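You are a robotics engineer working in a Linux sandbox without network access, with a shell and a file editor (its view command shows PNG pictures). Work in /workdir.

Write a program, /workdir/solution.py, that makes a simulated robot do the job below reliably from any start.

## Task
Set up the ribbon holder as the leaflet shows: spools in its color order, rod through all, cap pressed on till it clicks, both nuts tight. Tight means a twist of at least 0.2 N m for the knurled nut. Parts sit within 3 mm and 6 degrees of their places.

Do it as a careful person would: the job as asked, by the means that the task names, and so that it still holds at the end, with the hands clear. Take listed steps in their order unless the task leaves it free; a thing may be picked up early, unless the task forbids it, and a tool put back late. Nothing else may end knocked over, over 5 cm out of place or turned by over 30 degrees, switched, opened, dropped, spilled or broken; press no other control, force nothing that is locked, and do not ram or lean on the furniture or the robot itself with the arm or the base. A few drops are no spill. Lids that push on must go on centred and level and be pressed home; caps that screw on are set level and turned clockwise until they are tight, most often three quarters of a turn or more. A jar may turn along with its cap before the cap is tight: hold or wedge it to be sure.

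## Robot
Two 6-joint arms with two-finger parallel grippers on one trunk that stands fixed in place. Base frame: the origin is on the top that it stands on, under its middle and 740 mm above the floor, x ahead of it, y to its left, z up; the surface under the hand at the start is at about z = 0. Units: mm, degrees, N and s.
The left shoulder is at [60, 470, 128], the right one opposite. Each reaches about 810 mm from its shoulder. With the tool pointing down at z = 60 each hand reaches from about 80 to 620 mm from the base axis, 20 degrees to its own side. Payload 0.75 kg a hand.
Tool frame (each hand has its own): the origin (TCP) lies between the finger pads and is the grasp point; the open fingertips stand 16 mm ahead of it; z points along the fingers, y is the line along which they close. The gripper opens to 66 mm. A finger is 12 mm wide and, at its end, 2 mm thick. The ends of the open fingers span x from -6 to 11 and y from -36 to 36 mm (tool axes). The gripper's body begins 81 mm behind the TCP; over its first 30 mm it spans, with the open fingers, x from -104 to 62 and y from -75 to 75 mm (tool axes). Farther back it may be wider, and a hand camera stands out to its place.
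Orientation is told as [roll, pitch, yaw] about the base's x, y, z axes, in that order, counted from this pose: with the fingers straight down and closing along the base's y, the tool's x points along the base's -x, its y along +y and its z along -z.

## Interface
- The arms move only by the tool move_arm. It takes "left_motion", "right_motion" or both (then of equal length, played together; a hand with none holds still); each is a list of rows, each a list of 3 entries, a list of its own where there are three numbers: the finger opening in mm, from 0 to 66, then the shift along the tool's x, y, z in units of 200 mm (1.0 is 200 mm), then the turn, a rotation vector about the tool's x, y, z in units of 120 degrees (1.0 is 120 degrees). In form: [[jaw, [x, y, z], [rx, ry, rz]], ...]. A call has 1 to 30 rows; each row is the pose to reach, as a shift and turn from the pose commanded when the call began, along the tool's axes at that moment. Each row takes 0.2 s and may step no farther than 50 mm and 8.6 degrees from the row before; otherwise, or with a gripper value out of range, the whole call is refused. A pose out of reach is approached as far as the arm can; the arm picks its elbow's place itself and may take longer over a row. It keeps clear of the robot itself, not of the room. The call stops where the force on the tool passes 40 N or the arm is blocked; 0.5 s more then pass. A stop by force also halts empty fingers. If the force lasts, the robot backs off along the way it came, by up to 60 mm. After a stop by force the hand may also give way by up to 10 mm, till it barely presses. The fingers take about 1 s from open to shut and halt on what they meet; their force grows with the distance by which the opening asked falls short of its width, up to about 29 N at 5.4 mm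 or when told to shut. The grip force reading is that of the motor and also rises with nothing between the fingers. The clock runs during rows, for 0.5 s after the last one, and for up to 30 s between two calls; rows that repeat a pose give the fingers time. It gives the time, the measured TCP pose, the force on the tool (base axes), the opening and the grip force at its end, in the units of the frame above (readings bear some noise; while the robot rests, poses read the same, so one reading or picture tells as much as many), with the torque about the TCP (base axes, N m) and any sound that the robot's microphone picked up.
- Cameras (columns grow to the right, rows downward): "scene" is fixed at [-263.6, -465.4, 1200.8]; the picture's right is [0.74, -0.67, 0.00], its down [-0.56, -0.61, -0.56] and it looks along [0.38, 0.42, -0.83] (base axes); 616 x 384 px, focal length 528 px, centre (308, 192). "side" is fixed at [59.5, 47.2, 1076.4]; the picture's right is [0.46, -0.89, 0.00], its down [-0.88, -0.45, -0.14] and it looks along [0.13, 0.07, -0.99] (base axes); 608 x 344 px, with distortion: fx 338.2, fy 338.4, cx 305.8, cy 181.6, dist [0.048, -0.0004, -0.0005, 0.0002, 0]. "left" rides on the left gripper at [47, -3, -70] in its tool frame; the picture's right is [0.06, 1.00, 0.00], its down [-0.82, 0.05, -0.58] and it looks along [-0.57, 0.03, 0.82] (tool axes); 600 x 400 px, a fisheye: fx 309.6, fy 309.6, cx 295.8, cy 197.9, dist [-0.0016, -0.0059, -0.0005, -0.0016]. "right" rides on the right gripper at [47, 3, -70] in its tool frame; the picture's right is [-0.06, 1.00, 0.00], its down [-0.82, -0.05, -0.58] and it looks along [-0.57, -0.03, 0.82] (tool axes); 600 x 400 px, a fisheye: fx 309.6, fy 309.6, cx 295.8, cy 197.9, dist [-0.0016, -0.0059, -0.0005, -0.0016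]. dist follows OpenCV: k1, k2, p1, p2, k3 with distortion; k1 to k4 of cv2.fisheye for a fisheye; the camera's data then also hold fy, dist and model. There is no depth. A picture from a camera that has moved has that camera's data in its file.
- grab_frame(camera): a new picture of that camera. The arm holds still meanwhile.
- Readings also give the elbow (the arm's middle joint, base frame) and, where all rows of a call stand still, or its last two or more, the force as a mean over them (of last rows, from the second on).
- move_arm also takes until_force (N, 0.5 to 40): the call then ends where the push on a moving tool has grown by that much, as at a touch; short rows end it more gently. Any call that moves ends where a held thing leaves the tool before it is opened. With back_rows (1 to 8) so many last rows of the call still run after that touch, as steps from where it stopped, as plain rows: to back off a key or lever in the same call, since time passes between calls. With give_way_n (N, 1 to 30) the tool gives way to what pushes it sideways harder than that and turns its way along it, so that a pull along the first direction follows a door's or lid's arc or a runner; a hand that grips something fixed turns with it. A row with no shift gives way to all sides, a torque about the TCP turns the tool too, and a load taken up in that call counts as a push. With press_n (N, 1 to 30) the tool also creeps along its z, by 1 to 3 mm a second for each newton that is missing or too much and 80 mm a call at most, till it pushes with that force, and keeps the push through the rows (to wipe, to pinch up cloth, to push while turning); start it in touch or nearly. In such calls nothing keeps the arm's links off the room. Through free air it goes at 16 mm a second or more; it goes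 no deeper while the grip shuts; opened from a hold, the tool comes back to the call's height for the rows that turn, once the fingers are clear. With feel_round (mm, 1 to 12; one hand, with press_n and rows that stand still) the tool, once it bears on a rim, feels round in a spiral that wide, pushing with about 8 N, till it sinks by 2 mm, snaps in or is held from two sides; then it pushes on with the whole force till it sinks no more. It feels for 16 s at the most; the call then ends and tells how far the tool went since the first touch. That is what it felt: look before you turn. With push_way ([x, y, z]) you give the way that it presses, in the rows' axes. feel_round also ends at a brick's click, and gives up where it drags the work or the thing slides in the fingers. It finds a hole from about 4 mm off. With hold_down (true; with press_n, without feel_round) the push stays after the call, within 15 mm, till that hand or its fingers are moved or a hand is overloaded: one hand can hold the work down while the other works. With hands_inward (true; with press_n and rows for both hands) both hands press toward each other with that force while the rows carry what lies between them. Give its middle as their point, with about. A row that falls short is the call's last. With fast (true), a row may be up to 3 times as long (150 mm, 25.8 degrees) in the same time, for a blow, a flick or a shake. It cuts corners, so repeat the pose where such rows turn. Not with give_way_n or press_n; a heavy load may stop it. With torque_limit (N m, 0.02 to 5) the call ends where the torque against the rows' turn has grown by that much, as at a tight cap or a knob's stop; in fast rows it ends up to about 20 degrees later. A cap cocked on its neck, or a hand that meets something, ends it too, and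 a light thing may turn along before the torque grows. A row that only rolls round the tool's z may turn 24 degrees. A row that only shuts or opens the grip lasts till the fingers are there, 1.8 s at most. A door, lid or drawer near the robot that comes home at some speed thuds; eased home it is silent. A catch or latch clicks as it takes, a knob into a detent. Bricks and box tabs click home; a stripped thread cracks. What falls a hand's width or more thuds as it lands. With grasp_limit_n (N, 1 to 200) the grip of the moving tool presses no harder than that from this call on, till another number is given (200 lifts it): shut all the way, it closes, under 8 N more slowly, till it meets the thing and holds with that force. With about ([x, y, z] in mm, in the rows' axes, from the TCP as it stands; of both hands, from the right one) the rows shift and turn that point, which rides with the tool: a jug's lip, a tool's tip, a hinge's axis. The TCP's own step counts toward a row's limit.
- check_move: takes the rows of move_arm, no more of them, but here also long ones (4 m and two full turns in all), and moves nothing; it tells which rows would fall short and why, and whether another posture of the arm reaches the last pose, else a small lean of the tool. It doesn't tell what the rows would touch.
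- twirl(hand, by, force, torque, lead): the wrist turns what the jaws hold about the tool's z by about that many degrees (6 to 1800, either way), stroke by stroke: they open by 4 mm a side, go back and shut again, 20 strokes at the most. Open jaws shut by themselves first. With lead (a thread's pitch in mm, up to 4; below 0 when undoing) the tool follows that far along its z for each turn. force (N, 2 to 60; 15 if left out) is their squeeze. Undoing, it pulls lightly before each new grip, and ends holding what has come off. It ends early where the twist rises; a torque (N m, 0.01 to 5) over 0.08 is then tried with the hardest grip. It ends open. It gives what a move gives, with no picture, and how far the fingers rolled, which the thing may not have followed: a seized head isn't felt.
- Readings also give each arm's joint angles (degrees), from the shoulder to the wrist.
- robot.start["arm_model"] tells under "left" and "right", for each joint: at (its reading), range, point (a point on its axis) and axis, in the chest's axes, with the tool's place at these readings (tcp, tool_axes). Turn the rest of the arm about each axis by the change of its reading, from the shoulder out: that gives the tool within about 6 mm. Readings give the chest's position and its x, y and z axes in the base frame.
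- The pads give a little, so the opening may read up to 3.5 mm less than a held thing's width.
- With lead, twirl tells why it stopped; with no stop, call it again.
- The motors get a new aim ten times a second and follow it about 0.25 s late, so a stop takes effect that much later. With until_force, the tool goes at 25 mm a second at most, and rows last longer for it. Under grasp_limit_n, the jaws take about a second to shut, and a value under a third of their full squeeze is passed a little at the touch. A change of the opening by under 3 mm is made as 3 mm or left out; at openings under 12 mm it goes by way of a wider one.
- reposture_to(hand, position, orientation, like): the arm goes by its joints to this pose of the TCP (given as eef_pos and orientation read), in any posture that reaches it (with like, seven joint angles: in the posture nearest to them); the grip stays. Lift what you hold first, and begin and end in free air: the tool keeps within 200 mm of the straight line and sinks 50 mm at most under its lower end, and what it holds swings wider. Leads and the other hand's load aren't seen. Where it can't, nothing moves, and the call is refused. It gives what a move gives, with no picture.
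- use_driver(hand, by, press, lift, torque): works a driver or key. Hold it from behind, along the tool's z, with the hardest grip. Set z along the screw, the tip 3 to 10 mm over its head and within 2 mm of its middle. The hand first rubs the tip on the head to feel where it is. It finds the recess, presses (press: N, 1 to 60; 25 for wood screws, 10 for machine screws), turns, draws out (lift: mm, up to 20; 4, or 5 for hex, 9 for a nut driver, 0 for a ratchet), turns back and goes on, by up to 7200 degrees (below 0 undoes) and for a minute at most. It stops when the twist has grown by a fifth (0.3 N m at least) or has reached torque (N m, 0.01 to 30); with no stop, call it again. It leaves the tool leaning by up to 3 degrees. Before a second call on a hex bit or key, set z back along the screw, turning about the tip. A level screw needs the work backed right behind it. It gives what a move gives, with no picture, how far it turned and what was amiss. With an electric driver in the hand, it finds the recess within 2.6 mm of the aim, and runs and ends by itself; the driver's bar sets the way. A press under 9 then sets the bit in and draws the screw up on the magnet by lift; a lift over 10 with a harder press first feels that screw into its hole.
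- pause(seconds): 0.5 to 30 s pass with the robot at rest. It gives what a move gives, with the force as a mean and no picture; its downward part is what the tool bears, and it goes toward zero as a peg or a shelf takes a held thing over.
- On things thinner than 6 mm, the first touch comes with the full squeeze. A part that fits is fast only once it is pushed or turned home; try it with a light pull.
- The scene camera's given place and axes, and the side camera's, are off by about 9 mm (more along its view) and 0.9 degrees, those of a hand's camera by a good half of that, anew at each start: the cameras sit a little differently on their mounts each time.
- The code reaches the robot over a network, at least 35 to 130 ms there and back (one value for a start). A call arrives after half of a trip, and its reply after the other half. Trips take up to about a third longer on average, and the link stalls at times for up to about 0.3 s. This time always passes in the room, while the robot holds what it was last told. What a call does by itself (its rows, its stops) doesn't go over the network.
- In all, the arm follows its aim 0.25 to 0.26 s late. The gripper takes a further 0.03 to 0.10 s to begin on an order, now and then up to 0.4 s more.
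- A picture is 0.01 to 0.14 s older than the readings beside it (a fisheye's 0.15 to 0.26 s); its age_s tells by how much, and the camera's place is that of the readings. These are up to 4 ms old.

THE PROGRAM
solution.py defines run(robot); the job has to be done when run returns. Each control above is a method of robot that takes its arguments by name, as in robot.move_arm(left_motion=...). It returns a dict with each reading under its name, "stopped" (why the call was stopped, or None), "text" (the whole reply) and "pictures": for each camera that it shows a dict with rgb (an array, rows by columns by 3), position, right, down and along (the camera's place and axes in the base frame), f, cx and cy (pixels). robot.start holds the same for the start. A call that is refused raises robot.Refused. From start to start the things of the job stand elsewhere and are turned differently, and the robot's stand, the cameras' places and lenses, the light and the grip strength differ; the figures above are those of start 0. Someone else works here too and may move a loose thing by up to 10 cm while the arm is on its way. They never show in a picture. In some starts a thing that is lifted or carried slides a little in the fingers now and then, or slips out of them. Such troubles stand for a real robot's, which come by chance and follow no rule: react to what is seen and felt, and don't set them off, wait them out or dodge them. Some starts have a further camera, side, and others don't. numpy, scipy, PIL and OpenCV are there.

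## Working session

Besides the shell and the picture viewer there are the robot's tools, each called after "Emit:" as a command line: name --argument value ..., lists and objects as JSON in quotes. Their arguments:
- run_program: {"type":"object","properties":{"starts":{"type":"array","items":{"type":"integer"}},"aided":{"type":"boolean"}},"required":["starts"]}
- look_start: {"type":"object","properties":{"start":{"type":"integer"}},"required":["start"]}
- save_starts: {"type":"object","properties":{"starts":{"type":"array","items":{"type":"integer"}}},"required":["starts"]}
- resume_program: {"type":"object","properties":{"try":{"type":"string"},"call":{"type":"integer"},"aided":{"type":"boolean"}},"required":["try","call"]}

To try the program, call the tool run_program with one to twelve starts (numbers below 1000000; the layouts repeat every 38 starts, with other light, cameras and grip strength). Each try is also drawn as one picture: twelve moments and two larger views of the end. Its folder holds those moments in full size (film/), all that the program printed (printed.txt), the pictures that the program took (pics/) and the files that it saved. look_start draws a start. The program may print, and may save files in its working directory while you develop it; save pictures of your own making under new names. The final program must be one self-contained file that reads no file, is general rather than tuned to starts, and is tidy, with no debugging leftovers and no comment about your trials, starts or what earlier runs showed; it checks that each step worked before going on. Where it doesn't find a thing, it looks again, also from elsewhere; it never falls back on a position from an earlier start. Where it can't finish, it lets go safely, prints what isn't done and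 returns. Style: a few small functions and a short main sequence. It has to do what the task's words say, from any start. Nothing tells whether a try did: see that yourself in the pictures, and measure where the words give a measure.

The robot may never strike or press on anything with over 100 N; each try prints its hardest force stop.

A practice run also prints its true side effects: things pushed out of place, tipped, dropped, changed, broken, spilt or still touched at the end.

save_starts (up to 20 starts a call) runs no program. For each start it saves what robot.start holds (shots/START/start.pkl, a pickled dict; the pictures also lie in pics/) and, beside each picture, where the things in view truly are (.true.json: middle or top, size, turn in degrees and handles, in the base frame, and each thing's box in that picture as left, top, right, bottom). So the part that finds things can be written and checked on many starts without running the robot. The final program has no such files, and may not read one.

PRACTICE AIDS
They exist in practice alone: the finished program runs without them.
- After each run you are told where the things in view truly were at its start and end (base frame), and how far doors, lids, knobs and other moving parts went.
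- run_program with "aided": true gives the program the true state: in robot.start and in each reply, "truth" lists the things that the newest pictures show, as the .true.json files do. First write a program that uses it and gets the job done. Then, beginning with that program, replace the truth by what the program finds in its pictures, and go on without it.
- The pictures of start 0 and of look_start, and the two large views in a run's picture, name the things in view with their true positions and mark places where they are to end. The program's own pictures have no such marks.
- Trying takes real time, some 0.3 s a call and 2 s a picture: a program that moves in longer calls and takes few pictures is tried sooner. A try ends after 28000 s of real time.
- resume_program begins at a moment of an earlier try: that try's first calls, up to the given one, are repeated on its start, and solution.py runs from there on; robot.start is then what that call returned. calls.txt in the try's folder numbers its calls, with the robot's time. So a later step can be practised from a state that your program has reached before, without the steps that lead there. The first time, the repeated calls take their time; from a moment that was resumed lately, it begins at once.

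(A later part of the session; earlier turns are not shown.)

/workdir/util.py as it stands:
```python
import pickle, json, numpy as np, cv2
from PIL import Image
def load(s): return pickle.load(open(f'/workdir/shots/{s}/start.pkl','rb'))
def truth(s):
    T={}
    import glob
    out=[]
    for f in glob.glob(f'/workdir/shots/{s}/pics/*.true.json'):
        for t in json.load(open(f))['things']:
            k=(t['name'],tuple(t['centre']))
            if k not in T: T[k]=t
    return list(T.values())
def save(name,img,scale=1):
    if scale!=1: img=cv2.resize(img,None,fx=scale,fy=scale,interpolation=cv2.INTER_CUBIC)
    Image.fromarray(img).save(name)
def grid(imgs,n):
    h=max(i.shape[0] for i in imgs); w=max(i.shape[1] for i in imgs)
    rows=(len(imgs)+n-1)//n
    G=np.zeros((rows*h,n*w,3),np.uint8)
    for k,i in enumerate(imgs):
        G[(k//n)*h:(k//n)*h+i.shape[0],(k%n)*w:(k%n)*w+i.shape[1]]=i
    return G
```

```bash
cd /workdir && cat src/g_cell*
```

```text
# ---------------------------------------------------------------- what is where

# where the hands wait and look from, in the robot's frame: x, y, yaw and the lean back towards the robot
PARK = {'left': (295, 400, 0, 0), 'right': (285, -300, 0, 0)}
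LOOKOUTS = {'left': ((200, 345, 110, 0), (130, 190, 0, 15), (225, 220, 0, 0), (345, 150, 0, 0), (455, 310, 0, -8),
                     (475, 480, 0, 0), (345, 440, 0, 0), (235, 410, 0, 0)),
            'right': ((130, -140, 0, 10), (215, -130, 0, 0), (345, -90, 0, 0), (420, -190, 0, -8), (345, -300, 0, 0),
                      (225, -270, 0, 10))}
LOOK_HEIGHT = 240.0
SURVEY_SHIFTS = ((0, 0), (20, -35), (-25, -50))
WORK_AREA = np.array([[-380, -620], [340, 480]])  # in the holder's frame
ROBOT_FEET = ((0, 0, 65), (60, 470, 90), (60, -470, 90))  # x, y and radius
# heights to which a hand rises where it is, and over its goal
TRAVEL_HEIGHTS = ((0, 0), (90, 90), (120, 120), (160, 160), (210, 210), (0, 120), (120, 0), (0, 160), (160, 0),
                  (90, 210), (210, 90))


class Thing:
    def __init__(self, kind, frame, support=None):
        self.kind, self.frame, self.support = kind, frame, support and (support, frame.copy())

    @property
    def body(self):
        return self.kind.shape, self.frame

    def apart(self, other):
        return norm(self.frame[:2, 3] - other.frame[:2, 3]) > 15 and gap(self.body, other.body) > -1.5


def raised(frame, height):
    return shifted(frame, Z * max(0.0, height - frame[2, 3]))


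class Cell:
    """The arms and all that is known of the table, in the holder's frame."""

    def __init__(self, robot):
        self.arms = self.left, self.right = Arm(robot, 'left'), Arm(robot, 'right')
        self.left.other, self.right.other = self.right, self.left
        self.fixed, self.loose, self.seated, self.views = [(HOLDER, ORIGIN)], [], [], []
        self.leaflet, self.drawn = None, False

    def obstacles(self, without=None):
        return self.fixed + [thing.body for thing in self.loose + self.seated if thing is not without]

    def ground(self, point):
        """The height of what a part would lie on there; None outside the work area."""
        place = apply(inv(self.left.base), point)[:2]
        free = all(norm(place - (x, y)) > radius for x, y, radius in ROBOT_FEET)
        if free and ((point[:2] > WORK_AREA[0]) & (point[:2] < WORK_AREA[1])).all():
            return FLOOR if HOLDER.distances(np.array([[point[0], point[1], FLOOR / 2]]))[0] < 0 else TABLE
        return None

    def room(self, bodies, without=None):
        """The least distance of bodies from the table and from all other things."""
        least = min(apply(frame, shape.corners)[:, 2].min() - TABLE for shape, frame in bodies)
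        return min(least, *(gap(body, other) for body in bodies for other in self.obstacles(without)))

    def station(self, arm, x, y, yaw, lean):
        return hand_pose(apply(arm.base, (x, y, LOOK_HEIGHT)), yaw, Y * lean)

    def is_clear(self, arm, goals):
        """Whether the arm reaches through poses and keeps clear of all things, except where it starts and ends."""
        try:
            route = arm.route(goals, 15) + arm.offsets
        except Trouble:
            return False
        if not all(arm.clears_wall(angles) for angles in route[3:]):
            return False
        bodies = [(make_fingers(arm.jaw if arm.thing is None else round(arm.opening)), ORIGIN), (HAND, ORIGIN)]
        bodies += [(arm.thing.kind.shape, arm.held)] if arm.thing else []
        tools = [arm.forward(angles) for angles in route]
        rooms = np.array([self.room([(shape, tool @ frame) for shape, frame in bodies], arm.thing) for tool in tools])
        steps = np.arange(len(tools))
        return (rooms >= np.minimum(np.minimum(rooms[0] - 1 + steps, rooms[-1] - 1 + steps[::-1]), 12)).all()

    def ways(self, arm, goal):
        """Lists of poses that lead up, across and down to a goal, clear of all things."""
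        ways = [[raised(arm.tool, here), raised(goal, there), goal] for here, there in TRAVEL_HEIGHTS]
        middle = self.station(arm, *PARK[arm.side])
        ways += [[raised(arm.tool, height), middle, raised(goal, height), goal] for height in (160, 0)]
        return (goals for goals in ways if self.is_clear(arm, goals))

    def way(self, arm, goal, *beyond):
        """The first of these ways that also keeps clear of the robot; None if none does."""
        return next((goals for goals in self.ways(arm, goal) if arm.accepts(arm.route([*goals, *beyond], 15))), None)

    def make_room(self, arm):
        """Parks the other arm, unless it holds something."""
        for other in self.arms:
            park = self.station(other, *PARK[other.side])
            if other is not arm and other.thing is None and norm(other.tool[:3, 3] - park[:3, 3]) > 30:
                self.follow(other, park)

    def travel(self, arm, goal):
        self.make_room(arm)
        self.follow(arm, goal)

    def follow(self, arm, goal):
        if arm.lost and arm.tool[2, 3] > 40:
            arm.restart()
        goals = self.way(arm, goal)
        if goals is None:
            raise Trouble(f'there is no way for the {arm.side} arm to {goal[:3, 3].round()}')
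        arm.move(*goals)
        miss = twist(inv(goal) @ arm.tool)
        if arm.reply['stopped'] or norm(miss[:3]) > 16 or norm(miss[3:]) > 3:
            log('MISS', goal[:3, 3], miss)
            arm.lost = True
            raise Trouble(f'the {arm.side} arm was held up on its way')

    def watch(self, arm, target, yaws, lean, distance):
        """Takes a hand to where its camera sees a point at a slant, facing the first of some headings that it can."""
        for yaw in yaws:
            tool = backed(hand_pose(target, yaw, pose(turn=Z * yaw)[:3, 1] * -lean), distance)
            if arm.posture(tool) is not None and self.way(arm, tool):
                return self.travel(arm, tool)
        raise Trouble(f'the {arm.side} camera cannot be brought to {np.round(target)}')

    def look(self, arm):
        picture = arm.look()
        self.mask(picture)
        return picture

    def mask(self, picture):
        picture.hiding = [(HOLDER, ORIGIN)] + [thing.body for thing in self.seated]
        if self.leaflet is not None:
            picture.clear *= 1 - picture.covered(LEAFLET, self.leaflet)

    def survey(self, shift=(0, 0)):
        """Pictures of the whole work area from above."""
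        self.views = []
        for arm in self.arms:
            for x, y, yaw, lean in LOOKOUTS[arm.side]:
                try:
                    self.travel(arm, self.station(arm, x + shift[0], y + shift[1], yaw, lean))
                    self.views.append(self.look(arm))
                except Trouble as trouble:
                    log('LOOKOUT', trouble)
                    continue

    def find(self, kind, pictures, count=1):
        """Adds up to so many parts of a kind from the pictures to the loose things; returns how many."""
        found = []
        for rank, (rest, support) in enumerate(kind.rests):
            found += [(score * (0.85 if rank else 1), Thing(kind, frame, support))
                      for score, frame in sightings(kind, rest, pictures, self.ground) if score > 0.12]
            best = []
            for score, thing in sorted(found, key=lambda each: -each[0]):
                others = self.loose + self.seated + [other for _, other in best]
                if len(best) < count and all(thing.apart(other) for other in others):
                    best.append((score, thing))
            if sum(score > 0.3 for score, _ in best) == count:
                break
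        log('find', kind.name, [(round(float(score), 2), twist(thing.frame)[[0, 1, 2, 5]].round().astype(int).tolist()) for score, thing in best])
        self.loose += [thing for _, thing in best]
        self.fixed += [thing.support for _, thing in best if thing.support]
        return len(best)

    def take_stock(self):
        """Finds in the last survey all parts that are not yet in their seats."""
        for picture in self.views: keep('survey', picture, [], 1)
        stale = [thing.support for thing in self.loose]
        self.fixed, self.loose = [body for body in self.fixed if not any(body is each for each in stale)], []
        for kind, count in PARTS.items():
            count -= sum(thing.kind is kind for thing in self.seated)
            if count:
                self.find(kind, self.views, count)

    def find_leaflet(self):
        guess = self.left.base @ pose((495, 80, TABLE))
        shifts = np.array([[x, y, 0] for x in range(-60, 61, 5) for y in range(-260, 261, 10)])
        pictures = [picture for picture in self.views if picture.frame[0, 3] > guess[0, 3] - 230]
        found = fit(LEAFLET, pictures, seek(LEAFLET, pictures, guess, shifts, range(-12, 13, 3))[0],
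                    (10, 15, 1, 0.3, 1, 3), (12, 8, 4, 3))
        log('leaflet', twist(found.frame), found.share, found.count)
        return found.frame if found.share > 0.35 and found.count > 100 else None


def read_order(leaflet, pictures):
    """The spools' colours from left to right in the leaflet's view from above; None if they can't be read."""
    slope = unit(np.array([152.0, 0, 265]))
    votes = np.zeros((5, len(SPOOLS)))
    for place in range(5):
        patch = np.array([slope * up - Y * (96 + 19 * place + aside) for up in range(52, 69, 2) for aside in (-3, 0, 3)])
        for picture in pictures:
            pixels = picture.project(apply(leaflet, patch))
            if picture.shows(pixels).all() and norm(picture.frame[:3, 3] - apply(leaflet, patch[0])) < 420:
                votes[place] += [sample(picture.mask(colour), pixels).mean() for colour in SPOOLS]
    order = [list(SPOOLS)[best] for best in votes.argmax(1)]
    log('order', order, votes.max(1), votes.sum(1))
    sure = votes.max(1) > np.maximum(0.5, 0.65 * votes.sum(1))
    return order if len(set(order)) == 5 and sure.all() else None


def spot_holder(arm, picture):
    """Sets the arm's base roughly from a picture of the holder; returns whether it showed."""
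    patches = [cells for cells in blobs(picture, 'holder', 25) if 9 * len(cells) > 5000]
    if patches:
        guess = pose(max(patches, key=len).mean(0))
        frame = seek(HOLDER, [picture], guess, level_grid(110, 5), range(-12, 13, 4))[0]
        found = fit(HOLDER, [picture], frame, (15, 15, 15, 4, 4, 4), (20, 12, 12, 8, 4, 4, 3, 2))
        log(arm.side, 'spot', found.share, found.count, twist(found.frame))
        if found.share > 0.5 and found.count > 60:
            arm.base = inv(pose(found.frame[:3, 3] * [1, 1, 0])) @ arm.base
            return True
    return False


def get_ready(cell):
    """Calibrates both arms, finds the parts and reads the leaflet; returns the colour order."""
    left, right = cell.arms
    right.restart(cell.station(right, *PARK['right']))
    for x, y in ((300, 230), (300, 110), (220, 250), (400, 200), (220, 80)):
        left.restart(cell.station(left, x, y, 0, 0))
        if spot_holder(left, left.look()):
            break
    else:
        raise Trouble('the holder is nowhere to be seen')
    Calibration(left).run()
    left.move(cell.station(left, *PARK['left']))
    right.base = left.base
    Calibration(right).run()
    for shift in SURVEY_SHIFTS:
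        cell.survey(shift)
        leaflet = cell.find_leaflet()
        order = leaflet is not None and read_order(leaflet, cell.views)
        if order:
            break
    else:
        raise Trouble('the leaflet could not be read')
    cell.leaflet = leaflet
    cell.fixed.append((LEAFLET, leaflet))
    for picture in cell.views:
        cell.mask(picture)
    cell.take_stock()
    return order
```

```bash
cd /workdir && cat src/h_handle*
```

```text
# ---------------------------------------------------------------- picking and placing

STANDOFF, LIFT, SET_DOWN = 45.0, 30.0, 25.0
# how a thing may have moved in the fingers
SLIDES = [pose((x, 0, z), Y * turn) for x in (0, -4, 4, -8, 8) for z in (0, 4, 8, -4) for turn in (0, -10, 10)]
DROOPS = [pose(turn=Y * turn) for turn in np.arange(-12, 9, 0.75)]
Plan = namedtuple('Plan', 'cost arm hold width start goal')


def jaw_for(width):
    return min(OPEN, round(width + 12))


def holds(cell, arm, thing, frame, grip):
    """The ways to have a thing in this grip at a pose, as (cost, the thing's pose), the cheapest first."""
    hold, width, _ = grip
    hand = (make_fingers(jaw_for(width)), HAND)
    frames = [frame @ symmetry for symmetry in thing.kind.symmetries]
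    leans = [angle_between((each @ hold)[:3, 2], -Z) for each in frames]
    rated = []
    for index in np.argsort(leans):
        lean, tool = leans[index], frames[index] @ hold
        if lean > min([62] + [cost + 10 for cost, _ in rated]):
            break
        tools = tool, backed(tool, STANDOFF / 2), backed(tool, STANDOFF), shifted(tool, Z * STANDOFF)
        postures = [arm.posture(each) for each in tools[::3]]
        if all(arm.clears_wall(angles) for angles in postures):
            room = min(cell.room([(shape, each) for shape in hand], thing) for each in tools)
            strain = max(0, 35 - postures[1][2]) + abs(postures[0][5]) / 20
            if room > 0.3:
                rated.append((lean + strain + 12 * max(0, 2.5 - room) + max(0, 8 - room), frames[index]))
    return sorted(rated, key=lambda each: each[0])


def plans(cell, thing, start, goal, arms=None):
    """The ways in which one arm can take a thing from one pose to another, the cheapest first."""
    found = []
    for arm in arms or cell.arms:
        near = all(norm((frame[:3, 3] - arm.shoulder)[:2]) < 740 for frame in (start, goal))
        for grip in thing.kind.grips if near else ():
            ends = holds(cell, arm, thing, goal, grip)
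            starts = holds(cell, arm, thing, start, grip) if ends else []
            found += [Plan(first + last + grip[2], arm, *grip[:2], begin, end)
                      for first, begin in starts[:6] for last, end in ends[:1]]
    return sorted(found, key=lambda plan: plan.cost)


def outlook(plan):
    """The tool's pose for a look before the grip; at a thin thing it looks from a little to one side."""
    tool = backed(plan.start @ plan.hold, STANDOFF)
    outward = np.sign(tool[:3, 1] @ (tool[:3, 3] - plan.arm.shoulder))
    return tool @ pose(Y * outward * (28 if plan.width < 10 else 0))


def carries(cell, thing, plan, lead):
    """Whether an arm, once it has lifted a thing, has a way with it to a shift from its goal."""
    arm = copy(plan.arm)
    arm.angles = arm.posture(shifted(plan.start @ plan.hold, Z * LIFT), 0) - arm.offsets
    arm.thing, arm.held, arm.opening = thing, inv(plan.hold), plan.width
    return any(cell.ways(arm, shifted(plan.goal, lead) @ plan.hold))


def workable(cell, thing, options, lead=None):
    """The first plan with a way to the thing, and with it to a shift from its goal; None if there is none."""
    for plan in options[:12]:
        cell.make_room(plan.arm)
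        if lead is None or carries(cell, thing, plan, lead):
            if cell.way(plan.arm, outlook(plan), plan.start @ plan.hold):
                return plan
        log('  refused', plan.arm.side, twist(plan.start @ plan.hold))
    return None


def approach(cell, thing, plan):
    """Brings the hand before a thing; returns its camera's picture."""
    if plan is None:
        raise Trouble(f'no hand can get at the {thing.kind.name}')
    log('approach', thing.kind.name, plan.arm.side, 'cost', round(plan.cost), twist(plan.start @ plan.hold))
    cell.travel(plan.arm, outlook(plan))
    return cell.look(plan.arm)


def shut_on(thing, plan, frame):
    """Goes in to a thing at a pose and grips it."""
    arm, tool = plan.arm, frame @ plan.hold
    arm.jaw = float(jaw_for(plan.width))
    arm.run_up(backed(tool, 22), -15 * tool[:3, 2], 1.5, 2)
    arm.move(tool, speed=5)
    if arm.reply['stopped'] or twist(inv(arm.tool) @ tool)[2] > 5:
        log('  short', twist(inv(arm.tool) @ tool), arm.force)
        raise Trouble(f'the fingers do not get round the {thing.kind.name}')
    arm.set_jaw(0)
    slip = twist(inv(arm.tool) @ tool)
    log('  closed', arm.opening, slip, arm.force, arm.reply[arm.side + '_grip_force'])
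    if not max(0.5, plan.width - 4.5) < arm.opening < plan.width + 2:
        raise Trouble(f'the fingers missed the {thing.kind.name}')
    arm.thing, arm.width = thing, arm.opening
    arm.held = pose(slip[:3] * [1, 0, 1], slip[3:] * [0, 1, 0]) @ inv(plan.hold)


def pick(cell, thing, plan):
    """Looks at a loose thing from near by, grips it and lifts it."""
    picture = approach(cell, thing, plan)
    guesses = plan.start, seek(thing.kind.rough, [picture], plan.start, level_grid(12, 2), (0, -6, 6))[0]
    score, thing.frame = max((refit(thing.kind, [picture], guess) for guess in guesses), key=lambda each: each[0])
    log('  seen', score, thing.frame[:3, 3] - plan.start[:3, 3], twist(thing.frame @ inv(plan.start))[3:])
    keep('seen', picture, [thing.body])
    if score < 0.12:
        raise Trouble(f'the {thing.kind.name} is not where it was')
    shut_on(thing, plan, thing.frame)
    if thing.kind is DIVIDER:
        draw_out(cell, plan.arm)
    thing.support = None
    plan.arm.move(shifted(plan.arm.tool, Z * LIFT), speed=8)


def draw_out(cell, arm):
    """Slides the dividers' block, by the divider in the hand, until the arm has room to take each of them."""
    normal = unit(arm.thing.frame[:3, 1] * [1, 1, 0])
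    normal *= np.sign(normal @ (arm.thing.frame[:3, 3] - arm.shoulder))
    row = [thing for thing in cell.loose if thing.kind is DIVIDER and thing.support]
    for distance in range(0, 43, 3):
        places = [thing.frame[:3, 3] + distance * normal for thing in row]
        postures = [arm.posture(hand_pose(place + Z * 66, heading(place - arm.shoulder))) for place in places]
        if all(norm((place - arm.shoulder)[:2]) > 177 and arm.clears_wall(angles) for place, angles in zip(places, postures)):
            break
    if distance and arm.thing.support and not cell.drawn:
        log('  draw', distance)
        start = arm.tool[:3, 3]
        arm.move(shifted(arm.tool, normal * (distance + 1)), speed=3, learn=False)
        for thing in row:
            shift = normal * (normal @ (arm.tool[:3, 3] - start) - 1)
            thing.frame, thing.support[1][:] = shifted(thing.frame, shift), shifted(thing.support[1], shift)
        cell.drawn = True


def let_go(arm):
    """Opens the fingers and backs off; returns what they held."""
    thing, arm.thing = arm.thing, None
    if thing:
        thing.frame = arm.tool @ arm.held
    arm.set_jaw(max(arm.jaw, jaw_for(arm.opening)))
    arm.move(backed(arm.tool, STANDOFF), speed=10)
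    arm.set_jaw(OPEN)
    return thing


def spots(cell, thing):
    """Poses in which a thing could lie on the table between the arms, the roomiest and handiest first."""
    rated = []
    for rest, support in thing.kind.rests:
        for x, y, yaw in np.mgrid[140:421:20, -120:121:30, 0:180:45].reshape(3, -1).T if support is None else ():
            frame = pose(apply(cell.left.base, (x, y, 0)) * [1, 1, 0] + Z * TABLE, Z * yaw) @ rest
            room = min(gap((thing.kind.shape, frame), other, 35) for other in cell.obstacles(thing))
            if room > 8 and cell.ground(frame[:3, 3]) == TABLE:
                rated.append((np.hypot(x - 240, 2 * y) / 10 + yaw / 45 - room, frame))
        if rated:
            break
    return [frame for _, frame in sorted(rated, key=lambda each: each[0])]


def lay_down(cell, arm, frame):
    cell.travel(arm, shifted(frame, Z * SET_DOWN) @ inv(arm.held))
    sight(cell, arm)
    tool = frame @ inv(arm.held)
    arm.move(shifted(tool, Z * 8), speed=4)
    arm.move(shifted(tool, -Z), speed=3, learn=False)
    log('  laid', miss_of(arm, frame), arm.force)
    let_go(arm)


def put_aside(cell, arm):
    """Lays what a hand holds on a free spot of the table."""
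    for spot in spots(cell, arm.thing)[:40]:
        for _, frame in holds(cell, arm, arm.thing, spot, (inv(arm.held), arm.opening, 0))[:1]:
            if cell.way(arm, shifted(frame, Z * SET_DOWN) @ inv(arm.held)):
                return lay_down(cell, arm, frame)
    raise Trouble(f'there is no room to lay the {arm.thing.kind.name} down')


def fetch(cell, thing, seat):
    """Brings a thing before its seat, by way of the table if need be; returns the plan."""
    options, lead = plans(cell, thing, thing.frame, seat), thing.kind.lead
    plan = workable(cell, thing, [plan for plan in options if plan.cost < 90], lead)
    if plan is None:
        for spot in spots(cell, thing)[:12]:
            relay = plans(cell, thing, spot, seat) and workable(cell, thing, plans(cell, thing, thing.frame, spot), Z * SET_DOWN)
            if relay:
                pick(cell, thing, relay)
                lay_down(cell, relay.arm, relay.goal)
                options = plans(cell, thing, thing.frame, seat)
                break
        plan = workable(cell, thing, options, lead)
    pick(cell, thing, plan)
    cell.travel(plan.arm, shifted(plan.goal, lead) @ inv(plan.arm.held))
    return plan


def miss_of(arm, frame):
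    """How far the held thing is from a pose: shift and turn, along the holder's axes."""
    now = arm.tool @ arm.held
    return np.r_[now[:3, 3] - frame[:3, 3], twist(now @ inv(frame))[3:]]


def sight_holder(cell, arm, picture):
    """The holder's pose as the arm that took a picture has to take it."""
    others = [thing.body for thing in cell.seated]
    picture.hiding = others + [(each.thing.kind.shape, each.tool @ each.held) for each in cell.arms if each.thing]
    holder = fit(HOLDER, [picture], ORIGIN, (1.5, 1.5, 1.5, 0.3, 0.3, 0.3), (8, 4, 3, 2), pose(arm.tool[:3, 3]))
    log('  holder', holder.share, holder.count, twist(holder.frame @ pose(arm.tool[:3, 3])) - np.r_[arm.tool[:3, 3], 0, 0, 0])
    picture.hiding = others + [(HOLDER, holder.frame)]
    return holder.frame if holder.count > 25 else ORIGIN


def sight(cell, arm, watched=False):
    """Finds how the thing sits in the fingers, if watched with the other hand's camera as well.

    Returns the holder's pose as the arm has to take it."""
    kind, arms = arm.thing.kind, (arm, arm.other)[:1 + watched]
    pictures = [cell.look(each) for each in arms]
    holders = [sight_holder(cell, each, picture) for each, picture in zip(arms, pictures)]
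    if watched:
        pictures[1].frame = holders[0] @ inv(holders[1]) @ pictures[1].frame
        pictures[1].hiding = pictures[0].hiding + [(make_fingers(round(arm.opening)), arm.tool)]
    if kind is ROD and watched:
        fits = [fit(kind.shape, pictures, arm.tool @ droop @ arm.held, (1, 0.5, 1, 1, 2, 1), (5, 4, 3, 2), arm.tool)
                for droop in DROOPS]
        found = max(fits, key=lambda each: each.count)
    else:
        fits = (fit(kind.shape, pictures, arm.tool @ slide @ arm.held, (2, 0.5, 2, 1, 4, 1), (12, 8, 4, 3, 2), arm.tool)
                for slide in SLIDES)
        found = next(fits)
        if watched or found.share < 0.5 and kind is not DIVIDER:
            best = max(fits, key=lambda each: each.count * each.share)
            log('  slides', found.share, found.count, best.share, best.count)
            found = best if best.count * best.share > 1.5 * found.count * found.share and best.share > 0.5 else found
    log('  sight', found.share, found.count, twist(inv(arm.tool) @ found.frame @ inv(arm.held)), 'watched' * watched)
    arm.held = inv(arm.tool) @ found.frame
    for picture in pictures:
        keep('sight' + 'b' * (picture is not pictures[0]), picture, [(kind.shape, found.frame), (HOLDER, holders[0])])
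    return holders[0]


def sits(kind, pictures, seat):
    """Whether the pictures show a part in its seat."""
    found = fit(kind.shape, pictures, seat, (2, 2, 2, 3, 3, 3), (8, 4, 3, 2))
    miss = twist(inv(seat) @ found.frame)
    log('  check', kind.name, found.share, found.count, found.frame[:3, 3] - seat[:3, 3], twist(found.frame @ inv(seat))[3:])
    keep('check', pictures[0], [(kind.shape, found.frame)])
    return found.share > 0.25 and norm(miss[:3]) < 5
```

```bash
cd /workdir && cat src/i_steps* src/j_main*; cat sm.sh
```

```text
# ---------------------------------------------------------------- the steps

ROD_SEAT = pose((0, -WALL_OUT - 11.4, ROD_HEIGHT))
CAP_SEAT = pose((0, WALL_OUT + 12, ROD_HEIGHT))
BAR_SEAT = pose((STUD_X, 0, COLLAR_TOP + 5.4))
NUT_HEIGHT, NUT_TRAVEL = 38.5, 6.0
TIGHT, FREE_TWIST = 0.38, 0.1  # N m: the twist to reach, and the most that the wrist's own friction adds to it
# sideways shifts to try, in this order, where something does not go in
SEARCH = np.array([(0, 0), (0, 0), (0, 1), (0, -1), (1, 0), (-1, 0), (0, 2), (0, -2), (1, 1), (-1, -1), (1, -1), (-1, 1)])


def lower(arm, place, heights):
    """Lowers the held thing through heights over its place; returns whether nothing held it up."""
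    for height in heights:
        arm.move(shifted(place, Z * height) @ inv(arm.held), speed=3, learn=False)
        log('  going', height, miss_of(arm, place), arm.force)
        if miss_of(arm, place)[2] > height + 3.3:
            return False
    return True


def set_in(cell, arm, seat):
    """Lowers a divider, a spool or the bar into its seat; returns the holder's pose for the arm."""
    depth = int(arm.thing.kind.lead[2]) - 14
    for attempt, (x, y) in enumerate(SEARCH):
        if attempt == 1:
            facing = 90 if arm is cell.left else -90
            cell.watch(arm.other, arm.tool[:3, 3], [facing * part for part in (0.8, 1, 0.6, 0.4)], 45, 160)
        aim = shifted(sight(cell, arm, attempt > 0) @ seat, (x, y, 0))
        arm.run_up(shifted(aim, Z * (depth + 4)) @ inv(arm.held), Z * 10, 1.0, 3)
        if lower(arm, aim, [*range(depth - 6, 0, -8), -1]):
            holder = sight(cell, arm, attempt > 0)
            aim = place = holder @ seat
            for _ in range(4):
                if abs(miss_of(arm, place)[1]) < 1:
                    break
                aim = shifted(aim, -Y * 0.5 * miss_of(arm, place)[1])
                lower(arm, aim, (6, -1))
            log('  down', miss_of(arm, place), arm.force)
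            if miss_of(arm, place)[2] < 2.5:
                return holder
        arm.move(shifted(aim, arm.thing.kind.lead) @ inv(arm.held), speed=4, learn=False)
    raise Trouble(f'the {arm.thing.kind.name} does not go in')


def rod_tool(arm, place, tip):
    """The tool's pose that holds the rod in line with its place, with its tip at this y."""
    return place @ pose(Y * (tip - ROD_LENGTH - ROD_SEAT[1, 3])) @ inv(arm.held)


def feed(arm, place, tips):
    """Pushes the rod's tip on to one y after another; returns whether nothing held it up."""
    for tip in tips:
        tool = rod_tool(arm, place, tip)
        arm.move(tool, speed=4, learn=False)
        log('  feed', tip, miss_of(arm, tool @ arm.held), arm.force)
        if tool[1, 3] - arm.tool[1, 3] > 3.3:
            return False
    return True


def thread_rod(cell, arm, seat):
    """Pushes the rod through both walls and all between; returns the holder's pose for the arm."""
    cell.watch(arm.other, (0, -WALL_OUT - 25, ROD_HEIGHT), (0, -15, 15, -30), 37, 80)
    arm.run_up(rod_tool(arm, sight(cell, arm, True) @ seat, -WALL_OUT - 8), -10 * Y)
    for x, z in SEARCH * 1.5:
        holder = sight(cell, arm, True)
        place = shifted(holder @ seat, (x, 0, z))
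        arm.run_up(rod_tool(arm, place, -WALL_OUT - 4), -10 * Y, 1.2)
        if feed(arm, place, (-WALL_OUT + 6, -WALL_OUT + 14)):
            break
        feed(arm, place, [-WALL_OUT - 8])
    else:
        raise Trouble('the rod does not go into the holder')
    cell.follow(arm.other, cell.station(arm.other, *PARK[arm.other.side]))
    pivot = holder @ pose((0, -WALL_IN, ROD_HEIGHT - 0.5))
    for edge in (-59, -21, 17, 55, WALL_IN):
        for x, z in SEARCH * 4 / (edge + WALL_IN):
            place = pivot @ pose(turn=np.degrees([z, 0, -x])) @ pose((0, WALL_IN, -ROD_HEIGHT)) @ seat
            feed(arm, place, [edge - 8])
            if feed(arm, place, (edge + 6, edge + 13)):
                break
        else:
            feed(arm, holder @ seat, [-WALL_OUT - 20])
            raise Trouble('the rod does not go through')
    feed(arm, holder @ seat, [ROD_SEAT[1, 3] + ROD_LENGTH + 1.5])
    return holder


def back_rod(cell, arm):
    """Takes hold of the head of the rod in the holder."""
    rod = next(thing for thing in cell.seated if thing.kind is ROD)
    plan = workable(cell, rod, plans(cell, rod, ROD_SEAT, ROD_SEAT, [arm]))
    shut_on(rod, plan, sight_holder(cell, arm, approach(cell, rod, plan)) @ plan.start)


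def press_cap(cell, arm, seat):
    """Presses the cap on until it clicks, while the other hand backs the rod; returns the holder's pose."""
    back_rod(cell, arm.other)
    arm.snapped = False
    for x, z in SEARCH[:8] * 1.2:
        holder = sight(cell, arm)
        place = shifted(holder @ seat, (x, 0, z))
        tool = place @ inv(arm.held)
        arm.run_up(shifted(tool, Y * 21), Y * 10)
        arm.move(shifted(tool, Y * 10), speed=3, learn=False)
        log('  cap on', miss_of(arm, place), arm.force)
        if miss_of(arm, place)[1] < 13.5:
            arm.move(shifted(tool, Y * 2), speed=3, learn=False)
            for force in range(8, 37, 4):
                arm.other.press(Y * min(force + 8, 30))
                arm.press(-Y * force)
                log('  cap', force, miss_of(arm, place), arm.force, 'other', arm.other.tool[:3, 3], arm.other.force)
                if arm.snapped or arm.reply['stopped']:
                    break
            arm.set_jaw(0)
            arm.other.set_jaw(0)
        if arm.snapped:
            let_go(arm.other)
            return holder
        arm.move(shifted(tool, CAP.lead), speed=3, learn=False)
    raise Trouble('the cap does not click on')


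def stand_nut(cell, arm, seat):
    """Stands the held nut on the tip of its stud; returns the holder's pose for the arm."""
    for x, y in SEARCH * 0.8:
        holder = sight(cell, arm)
        aim = shifted(holder @ seat, (x, y, NUT_TRAVEL))
        arm.run_up(shifted(aim, Z * 7) @ inv(arm.held), Z * 10, 0.6, 4)
        lower(arm, aim, [-1.5])
        if miss_of(arm, aim)[2] < 1.6:
            return holder
        arm.move(shifted(aim, Z * 17) @ inv(arm.held), speed=4, learn=False)
    raise Trouble('the nut does not go on its stud')


def regrip_nut(cell, arm, place, height):
    """Winds the wrist back and grips the nut anew; returns how far it still is above its seat."""
    arm.set_jaw(38)
    arm.spin(160)
    tool = hand_pose(place[:3, 3] + Z * (height + 11), heading(-arm.tool[:3, 0]))
    arm.run_up(tool, Z * 8, 0.8, 4)
    picture = cell.look(arm)
    found = fit(NUT.shape, [picture], shifted(place, Z * height), (1, 1, 3, 1, 1, 1), (12, 8, 4, 3, 2))
    log('  nut', found.share, found.count, found.frame[:3, 3] - place[:3, 3])
    if found.share < 0.35 or found.frame[2, 3] - place[2, 3] > NUT_TRAVEL + 2:
        keep('nut', picture, [(NUT.shape, found.frame)])
        raise Trouble('the nut is not on its stud')
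    arm.set_jaw(0)
    arm.press(-Z * 5, 2)
    return found.frame[2, 3] - place[2, 3]


def tighten(arm):
    """Turns the nut step by step until it is tight, the fingers slide or the wrist is spent; returns the twist."""
    most, hard_steps = 0.0, 0
    while most < TIGHT and hard_steps < 9 and arm.command[5] > -155 and not arm.reply['stopped']:
        hard_steps += most > 2 * FREE_TWIST
        arm.spin(arm.command[5] - (4 if hard_steps else 9))
        most = max(most, arm.torque[2])
        log('    turn', arm.angles[5], arm.tool[:3, 3], arm.force, arm.torque * 10, arm.opening) if most > 0.15 else 0
    return most


def screw_nut(cell, arm, seat):
    """Runs a nut down its stud and tightens it; returns the holder's pose for the arm."""
    holder = stand_nut(cell, arm, seat)
    nut, arm.thing = arm.thing, None
    height, twists = NUT_TRAVEL, []
    for _ in range(16):
        height = regrip_nut(cell, arm, holder @ seat, height)
        if height > 1.6:
            arm.spin(-160)
            height -= 0.9
        else:
            twists.append(tighten(arm))
            log('  twists', twists)
            if twists[-1] >= TIGHT or sum(twist > 0.2 + FREE_TWIST for twist in twists) > 1:
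                arm.set_jaw(38)
                arm.spin(0)
                return holder
            height = max(0.0, height - 0.8)
    raise Trouble('the nut does not get tight')


# ---------------------------------------------------------------- the job


def free_hands(cell):
    """Takes both hands away from whatever they were at, and lays down what they carry."""
    for arm in cell.arms:
        if arm.thing in cell.seated or arm.thing is None and arm.jaw < OPEN:
            let_go(arm)
        if arm.tool[2, 3] < 110:
            arm.move(raised(arm.tool, min(arm.tool[2, 3] + 40, 110)), speed=10)
    for arm in cell.arms:
        if arm.thing:
            put_aside(cell, arm)


def try_step(cell, kind, seat, action):
    things = [thing for thing in cell.loose if thing.kind is kind]
    if not things:
        raise Trouble(f'no {kind.name} is to be seen')
    thing = max(things, key=lambda each: norm(each.frame[:3, 3] - cell.left.shoulder))
    plan = fetch(cell, thing, seat)
    holder = action(cell, plan.arm, plan.goal)
    let_go(plan.arm)
    if not sits(kind, [cell.look(plan.arm)], holder @ plan.goal):
        log('NOT SEATED')
    thing.frame = plan.goal
    cell.loose.remove(thing)
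    cell.seated.append(thing)


def install(cell, *step):
    """Gets a part into its seat; after a mishap it frees the hands, looks over the table and starts anew."""
    for shift in SURVEY_SHIFTS * 2:
        try:
            return try_step(cell, *step)
        except Trouble as trouble:
            log('TROUBLE', trouble)
            free_hands(cell)
            cell.survey(shift)
            cell.take_stock()
    return try_step(cell, *step)


def steps(order):
    """The job's steps in their order, as (kind of part, its seat, how it gets there)."""
    return [*((DIVIDER, pose((0, slot * PITCH, 38)), set_in) for slot in (-1.5, -0.5, 0.5, 1.5)),
            *((SPOOLS[colour], pose((0, (2 - bay) * PITCH, 38)), set_in) for bay, colour in enumerate(order)),
            (ROD, ROD_SEAT, thread_rod), (CAP, CAP_SEAT, press_cap), (BAR, BAR_SEAT, set_in),
            *((NUT, pose((STUD_X, side * STUD_Y, NUT_HEIGHT)), screw_nut) for side in (-1, 1))]
#!/bin/bash
for d in runs/$1_start*; do echo "== $d $(tail -1 $d/printed.txt | cut -c1-100) $(grep CHECKPOINT $d/notes.txt | tail -1 | sed 's/.*step/step/')"; grep -E "TROUBLE|DROP|STOPPED|NOT SEATED|MISS|LOOKOUT|REFUSED|thud|crack|laid|  short" $d/notes.txt | cut -c1-${2:-150} | head -${3:-14}; done
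```

Emit:
run_program --starts '[0]' --aided true

```text
start 0: the program ran to its end; ended at 1301 s after 875 calls; force stops 0; side effects: none; picture: runs/032_start0/film.png
truly, at the start (base frame, mm): spool divider middle [158.0, 368.0, 27.0], turned -61.0 degrees; spool divider middle [174.0, 338.0, 27.0], turned -61.0 degrees; spool divider middle [191.0, 308.0, 27.0], turned -61.0 degrees; spool divider middle [207.0, 279.0, 27.0], turned -61.0 degrees; small ribbon spool middle [168.0, -135.0, 33.0], turned -160.0 degrees; small ribbon spool middle [112.0, 20.0, 33.0], turned -160.0 degrees; small ribbon spool middle [187.0, -186.0, 33.0], turned -160.0 degrees; small ribbon spool middle [131.0, -31.0, 33.0], turned -160.0 degrees; small ribbon spool middle [149.0, -83.0, 33.0], turned -160.0 degrees; spool rod middle [355.0, -167.0, 22.0], turned -158.0 degrees; guide bar middle [436.0, 134.0, 6.0], turned -96.0 degrees; rod cap middle [309.0, 354.0, 11.0], turned -156.0 degrees; knurled nut middle [468.0, 377.0, 7.0], turned 56.0 degrees; knurled nut middle [303.0, 461.0, 7.0], turned 140.0 degrees; divider block middle [183.0, 323.0, 8.0], turned -61.0 degrees; spool cradle middle [148.0, -83.0, 7.0], turned -70.0 degrees
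truly, at the end (base frame, mm): spool divider middle [348.0, 167.0, 34.0], turned -90.0 degrees; spool divider middle [348.0, 129.0, 34.0], turned -90.0 degrees; spool divider middle [348.0, 91.0, 34.0], turned -90.0 degrees; spool divider middle [348.0, 53.0, 34.0], turned -90.0 degrees; small ribbon spool middle [348.0, 185.0, 40.0], turned 0.0 degrees; small ribbon spool middle [350.0, 151.0, 40.0], turned 180.0 degrees; small ribbon spool middle [349.0, 111.0, 40.0], turned 0.0 degrees; small ribbon spool middle [350.0, 72.0, 40.0], turned -180.0 degrees; small ribbon spool middle [350.0, 33.0, 40.0], turned 180.0 degrees; spool rod middle [348.0, 106.0, 39.0], turned 180.0 degrees; guide bar middle [270.0, 111.0, 25.0], turned -90.0 degrees; rod cap middle [349.0, 224.0, 39.0], turned 1.0 degrees; knurled nut middle [270.0, 28.0, 37.0], turned -56.0 degrees; knurled nut middle [270.0, 192.0, 37.0], turned 32.0 degrees; globe middle [268.0, -490.0, 45.0], turned -90.0 degrees; divider block middle [197.0, 297.0, 8.0], turned -63.0 degrees
DONE
```

```bash
cd /workdir && ./sm.sh 032 && grep -E "TRUTH|check|  down" runs/032_start0/notes.txt | cut -c1-170
```

```text
== runs/032_start0 DONE step': 14} real 1314 clock 1295.9
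 258   laid [-1.1  0.5  0.4  0.1  0.1  0.1] [1.4 4.  9.8]
 323 NOT SEATED
 341   laid [-0.4  0.1  0.4 -0.2  0.1 -0.1] [ 1.9  4.3 11.8]
 135   down [-0.1 -0.3 -0.2  0.   0.2 -0. ] [ 3.  -5.  11.5]
 140   check divider 1.0 44 [-0.2 -0.4  0. ] [ 0.2 -0.1 -0.1]
 140   TRUTH []
 158   down [ 0.8  0.1 -0.1 -0.  -0.7  0.1] [ 0.8 -1.5  6.5]
 163   check divider 1.0 88 [ 0.4 -0.3  0.5] [ 0.   0.4 -0.1]
 163   TRUTH []
 196   down [ 0.   0.1  0.9  0.5  0.6 -0. ] [0.4 1.6 8.4]
 201   check divider 1.0 46 [0.1 0.2 0.3] [ 0.1 -0.2 -0.1]
 201   TRUTH []
 235   down [ 0.8 -0.8  1.1  1.1  0.3  0.3] [ 0.8 -0.2 12.1]
 240   check divider 0.98 45 [ 0.8 -0.2 -0.1] [ 0.3 -0.8  0. ]
 240   TRUTH []
 288   down [-0.6 -0.3  0.8  2.9  0.1 -0.3] [-2.4  2.2 11.4]
 293   check red spool 0.62 129 [-0.4 -0.7  0.8] [ 0.3 -1.  -0.1]
 293   TRUTH [[348, 185, 40]]
 318   down [ 0.7 -0.   0.7 -0.2 -0.2 -0.2] [ 0.2 -1.7  8.4]
 323   check orange spool 0.23 49 [ 2.3 -0.2  0.9] [ 0.2 -0.2  0.6]
 323   TRUTH [[348, 185, 40], [350, 151, 40]]
 373   down [-0.4  0.8 -0.1 -0.1 -0.1 -0. ] [ 1.8 -2.1  5.7]
 378   check yellow spool 0.5 96 [1.  0.4 1.7] [ 0.7 -0.4  0.1]
 378   TRUTH [[348, 185, 40], [350, 151, 40], [349, 111, 40]]
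 401   down [-0.1 -0.5  1.6  2.  -0.1 -0.1] [-1.9  0.8  8.6]
 406   check green spool 0.49 102 [ 1.7  0.  -1.2] [ 1.9  0.1 -0.6]
 406   TRUTH [[348, 185, 40], [350, 151, 40], [349, 111, 40], [350, 72, 40]]
 431   down [ 1.  -0.8  1.3  0.1 -0.3 -0.1] [ 1.7 -4.1  1.2]
 436   check blue spool 0.41 85 [ 1.5 -0.3 -0.9] [2.3 0.3 1.5]
 436   TRUTH [[348, 185, 40], [350, 151, 40], [349, 111, 40], [350, 72, 40], [350, 33, 40]]
 489   check rod 0.89 48 [-1.1  1.1 -1.1] [-0.2 -0.1  0.4]
 489   TRUTH [[348, 185, 40], [350, 151, 40], [349, 111, 40], [350, 72, 40], [350, 33, 40]]
 532   check cap 0.9 87 [ 0.8  1.6 -0.3] [-0.9 -0.1  1.8]
 532   TRUTH [[348, 185, 40], [350, 151, 40], [349, 111, 40], [350, 72, 40], [350, 33, 40]]
 554   down [-0.3  0.9 -0.6 -0.2 -0.   0. ] [ 1.2 -1.2  8.8]
 559   check guide bar 0.99 141 [-0.5  1.2 -0.2] [-0.2  0.   0. ]
 559   TRUTH [[348, 185, 40], [350, 151, 40], [349, 111, 40], [350, 72, 40], [350, 33, 40]]
 716   check nut 0.82 80 [-0.7 -0.2 -1.4] [-1.7 -0.8  0.2]
 716   TRUTH [[348, 185, 40], [350, 151, 40], [349, 111, 40], [350, 72, 40], [350, 33, 40]]
 871   check nut 0.75 80 [-0.6 -0.2 -0.8] [ 2.9  0.8 -0.3]
 871   TRUTH [[348, 185, 40], [350, 151, 40], [349, 111, 40], [350, 72, 40], [350, 33, 40]]
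```

View /workdir/runs/032_start0/film.png

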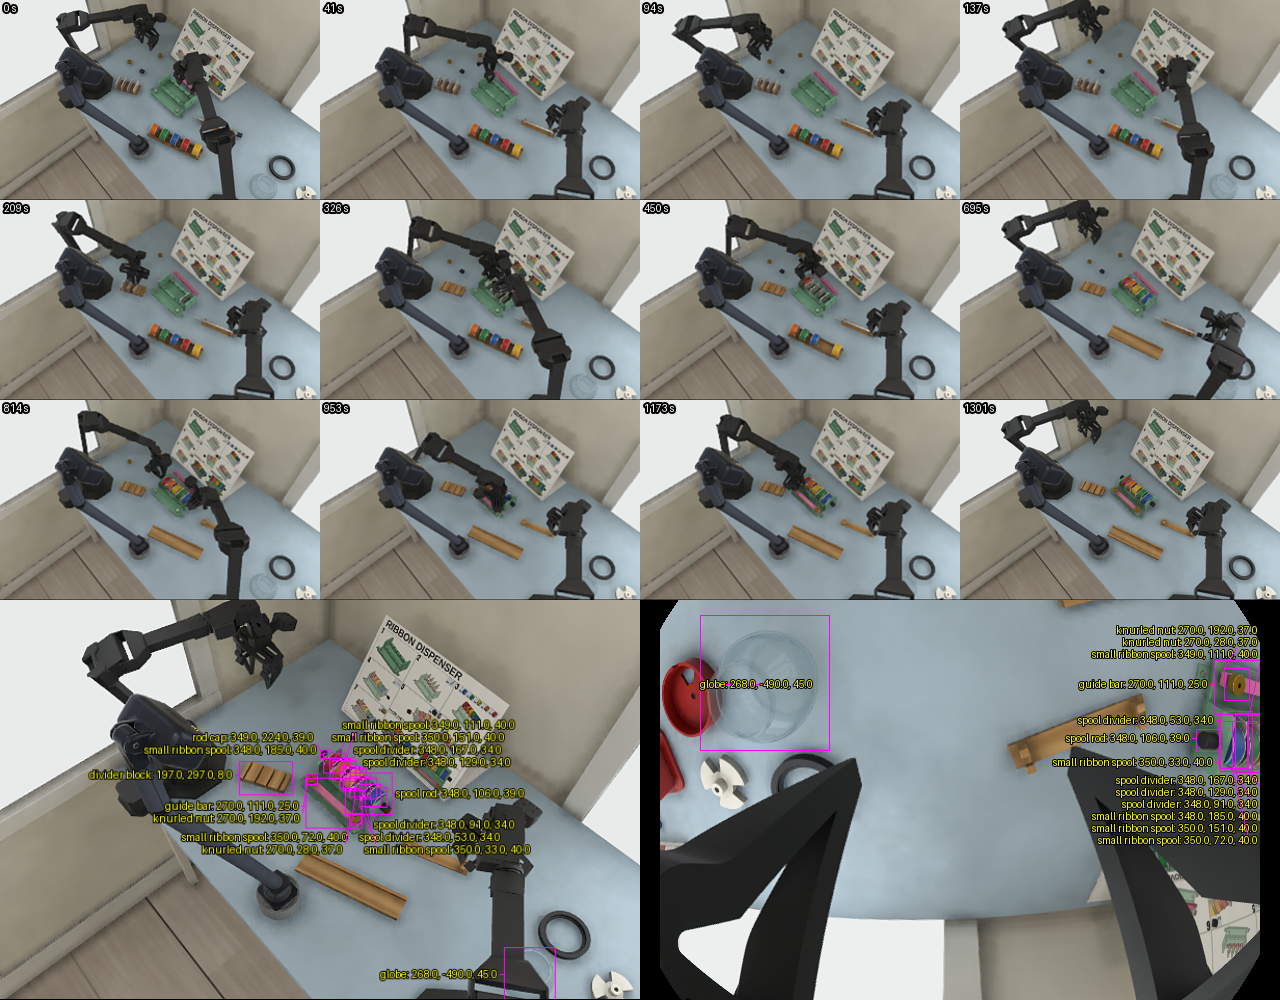

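```bash
cd /workdir && awk '$1>=294 && $1<=324' runs/032_start0/notes.txt | cut -c1-170; ls runs/032_start0/k03[0-2]*; cat show.py; cat dv.py; python show.py 2 0.6 'runs/032_start0/k03[012]*jpg'
```

```text
 294 approach orange spool left cost 6 [-234.6  -92.8   39.   -99.4 -150.    -0. ]
 298   seen 0.49 [-0.6  1.3  1.3] [ 0.1  0.  -3. ]
 299   run up 1 [ 0.2  0.5 -0.7]
 301   closed 54.8 [ 0.4 -1.3 -0.5  0.2  0.1 -0.3] [ 0.7 -4.6  0.4] 29.0
 306   holder 0.88 203 [-0.1  0.1 -0.2 -0.   0.  -0. ]
 306   sight 0.84 227 [ 0.1 -0.1 -0.9 -0.   0.1  0.2] 
 307   run up 1 [ 0.5 -0.5  0.4]
 308   going 42 [-0.1  0.3 41.7  0.1 -0.  -0.1] [ 0.6 -1.1  2.6]
 309   going 34 [-0.1  0.2 35.5 -0.  -0.1 -0.1] [ 0.8 -1.1  3.1]
 310   going 26 [-0.   0.1 27.2 -0.1 -0.2 -0.1] [ 0.5 -1.4  3. ]
 311   going 18 [ 0.1 -0.5 19.  -0.1 -0.2 -0. ] [ 2.6 -0.6  3.3]
 312   going 10 [ 0.1 -0.3 11.8 -0.  -0.1 -0. ] [ 1.9 -2.6  3.2]
 313   going 2 [-0.4  0.   1.5 -0.  -0.1 -0. ] [ 1.6 -2.1  6.3]
 314   going -1 [-0.3 -0.   1.4 -0.  -0.1 -0. ] [-2.9  4.7  7.1]
 316   holder 0.76 137 [-0.2  0.2  0.2 -0.1  0.1 -0. ]
 316   slides 0.26 37 0.51 75
 316   sight 0.51 75 [-2.1 -0.   0.3  0.  -3.7 -0.1] 
 317   going 6 [-0.1 -1.5  7.1 -0.2 -0.  -0.1] [-5.8  5.1 -1.4]
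 318   going -1 [ 0.7 -1.4  0.7 -0.2 -0.2 -0.2] [ 0.2 -1.7  8.4]
 318   down [ 0.7 -0.   0.7 -0.2 -0.2 -0.2] [ 0.2 -1.7  8.4]
 323   check orange spool 0.23 49 [ 2.3 -0.2  0.9] [ 0.2 -0.2  0.6]
 323   TRUTH [[348, 185, 40], [350, 151, 40]]
 323 NOT SEATED
 323 CHECKPOINT {'order': ['red', 'orange', 'yellow', 'green', 'blue'], 'step': 6} real 498 clock 490.9
runs/032_start0/k0306_sight.jpg
runs/032_start0/k0306_sight.pkl
runs/032_start0/k0316_sight.jpg
runs/032_start0/k0316_sight.pkl
runs/032_start0/k0323_check.jpg
runs/032_start0/k0323_check.pkl
import sys,glob
from util import *
from PIL import Image
fs=[]
for a in sys.argv[3:]: fs+=sorted(glob.glob('/workdir/runs/'+a))
ims=[np.array(Image.open(f).convert('RGB')) for f in fs]
for im,f in zip(ims,fs): cv2.putText(im,f[14:],(10,30),0,1,(255,255,0),2)
save('/workdir/v/a.png',grid(ims,int(sys.argv[1])),float(sys.argv[2]))
import sys,glob
from util import *
def loadsrc(names):
    g=globals()
    for n in names: exec(compile(open(glob.glob(f'/workdir/src/{n}_*.py')[0]).read(),n,'exec'),g)
loadsrc(sorted(f[13] for f in glob.glob('/workdir/src/*.py')))
def camT(p):
    T=np.eye(4); T[:3,:3]=Rotation.from_matrix(np.array([p['right'],p['down'],p['along']]).T).as_matrix(); T[:3,3]=p['position']; return T
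def readT(r,h):
    T=np.eye(4); T[:3,:3]=Rotation.from_euler('xyz',r[h+'_orientation'],degrees=True).as_matrix(); T=T@DOWN; T[:3,3]=r[h+'_eef_pos']; return T
def draw(pic,items,s=2,reach=2,crop=None):
    im=cv2.resize(np.clip(pic.rgb*170,0,255).astype(np.uint8),None,fx=s,fy=s,interpolation=cv2.INTER_CUBIC)
    for sh,T in items:
        P,f,n,w=match_edges(pic,sh,T,reach)
        px=pic.project(apply(T,P)) if len(P) else []
        for a,b,ww in zip(px,f,w):
            ok=ww>.3 and np.linalg.norm(a-b)<1
            cv2.circle(im,tuple(np.round(((a+.5)*s-.5)*16).astype(int)),14,(255,0,255) if ok else (255,0,0) if ww>.3 else (0,0,255),-1,cv2.LINE_AA,4)
    if crop: im=im[int(crop[1]*s):int(crop[3]*s),int(crop[0]*s):int(crop[2]*s)]
    return im
from scipy.spatial import cKDTree
def shots(run):
    L=pickle.load(open(f'/workdir/runs/{run}/log.pkl','rb')); out=[]; last=L[0][2]; tag=None
    for name,kw,r in L[1:]:
        if name=='grab_frame':
            c=kw['camera']
            out.append(dict(cam=c,data=r['pictures'][c],reply=last,tag=kw['tag']))
        elif 'clock' in r: last=r
    return L[0][2],out
def gains_of(p):
    im=p['rgb'][10:140,60:540].reshape(-1,3).astype(float)+1
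    hsv=cv2.cvtColor(np.float32(im[None]),cv2.COLOR_RGB2HSV)[0]
    ok=(hsv[:,1]<.35)&(hsv[:,2]>70)&(im[:,2]>.9*im[:,1])
    return TABLE_RGB/np.median(im[ok],0)
def fitdims(build,D,items,free,iters=6,reach=3,prior={},sig=(5,5,5,3,3,3),verbose=True):
    """items: list of [pictures,T]"""
    D=dict(D)
    for it in range(iters):
        S=build(D); disp=[]
        for k in free:
            S2=build({**D,k:D[k]+.01})
            key=lambda s:np.c_[s.points,s.faces.sum(1)*2]
            j=cKDTree(key(S2)).query(key(S))[1]; d=(S2.points[j]-S.points); d-=S.tangents*(d*S.tangents).sum(1,keepdims=True)
            d[np.linalg.norm(d,axis=1)>.05]=0
            disp.append(d/.01)
        disp=np.stack(disp,1); tree=cKDTree(S.points)
        A=np.zeros((len(free),)*2); b=np.zeros(len(free)); sh=[]; rs=[]
        for item in items:
            pics,T=item[:2]; sg=item[2] if len(item)>2 else sig
            f=fit(S,pics,T,sg,(reach,2)); item[1]=T=f.frame; sh.append(f.share)
            Js=[];ms=[];ws=[]
            for p in pics:
                m=match_edges(p,S,T,reach)
                if not len(m[0]): continue
                miss,J=edge_system(p,m,T,T)
                Js.append(np.c_[J,(disp[tree.query(m[0])[1]]*J[:,None,:3]).sum(2)]); ms.append(miss); ws.append(m[3]/(1+(miss/(.35*reach))**2)**2)
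            if not Js: continue
            J=np.vstack(Js);miss=np.concatenate(ms);w=np.concatenate(ws); rs.append(np.sqrt((w*miss**2).sum()/w.sum()))
            H=J.T@(J*w[:,None]); g=J.T@(w*miss); H[:6,:6]+=np.diag(1/np.square(sg))
            K=np.linalg.solve(H[:6,:6],H[:6,6:]); A+=H[6:,6:]-H[6:,:6]@K; b+=g[6:]-K.T@g[:6]
        A+=np.eye(len(free))*.5
        st=np.linalg.solve(A,b)
        for k,s in zip(free,st): D[k]=float(D[k]+s)
    if verbose: print({k:round(v,2) for k,v in D.items()},'share',np.mean(sh).round(3),'rms',np.mean(rs).round(3),'last step',np.abs(st).max().round(3))
    return D
log=print
def kept(f):
    D=pickle.load(open(f,'rb')); p=Picture(D['data'],D['frame'],np.ones(3)); p.rgb=np.float32(D['rgb'] if 'rgb' in D else D['data']['rgb']*D['gain']); p.hsv=cv2.cvtColor(cv2.GaussianBlur(p.rgb,(0,0),.8),cv2.COLOR_RGB2HSV); p.clear=np.float32(D['clear'] if 'rgb' in D else np.unpackbits(D['clear']).reshape(400,600)); return p,D['frames']
np.set_printoptions(suppress=True,linewidth=200,precision=2)

def keep(*a,**k): passTraceback (most recent call last):
  File "/workdir/show.py", line 8, in <module>
    save('/workdir/v/a.png',grid(ims,int(sys.argv[1])),float(sys.argv[2]))
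                            ~~~~^^^^^^^^^^^^^^^^^^^^^^
  File "/workdir/util.py", line 17, in grid
    h=max(i.shape[0] for i in imgs); w=max(i.shape[1] for i in imgs)
ValueError: max() iterable argument is empty
```

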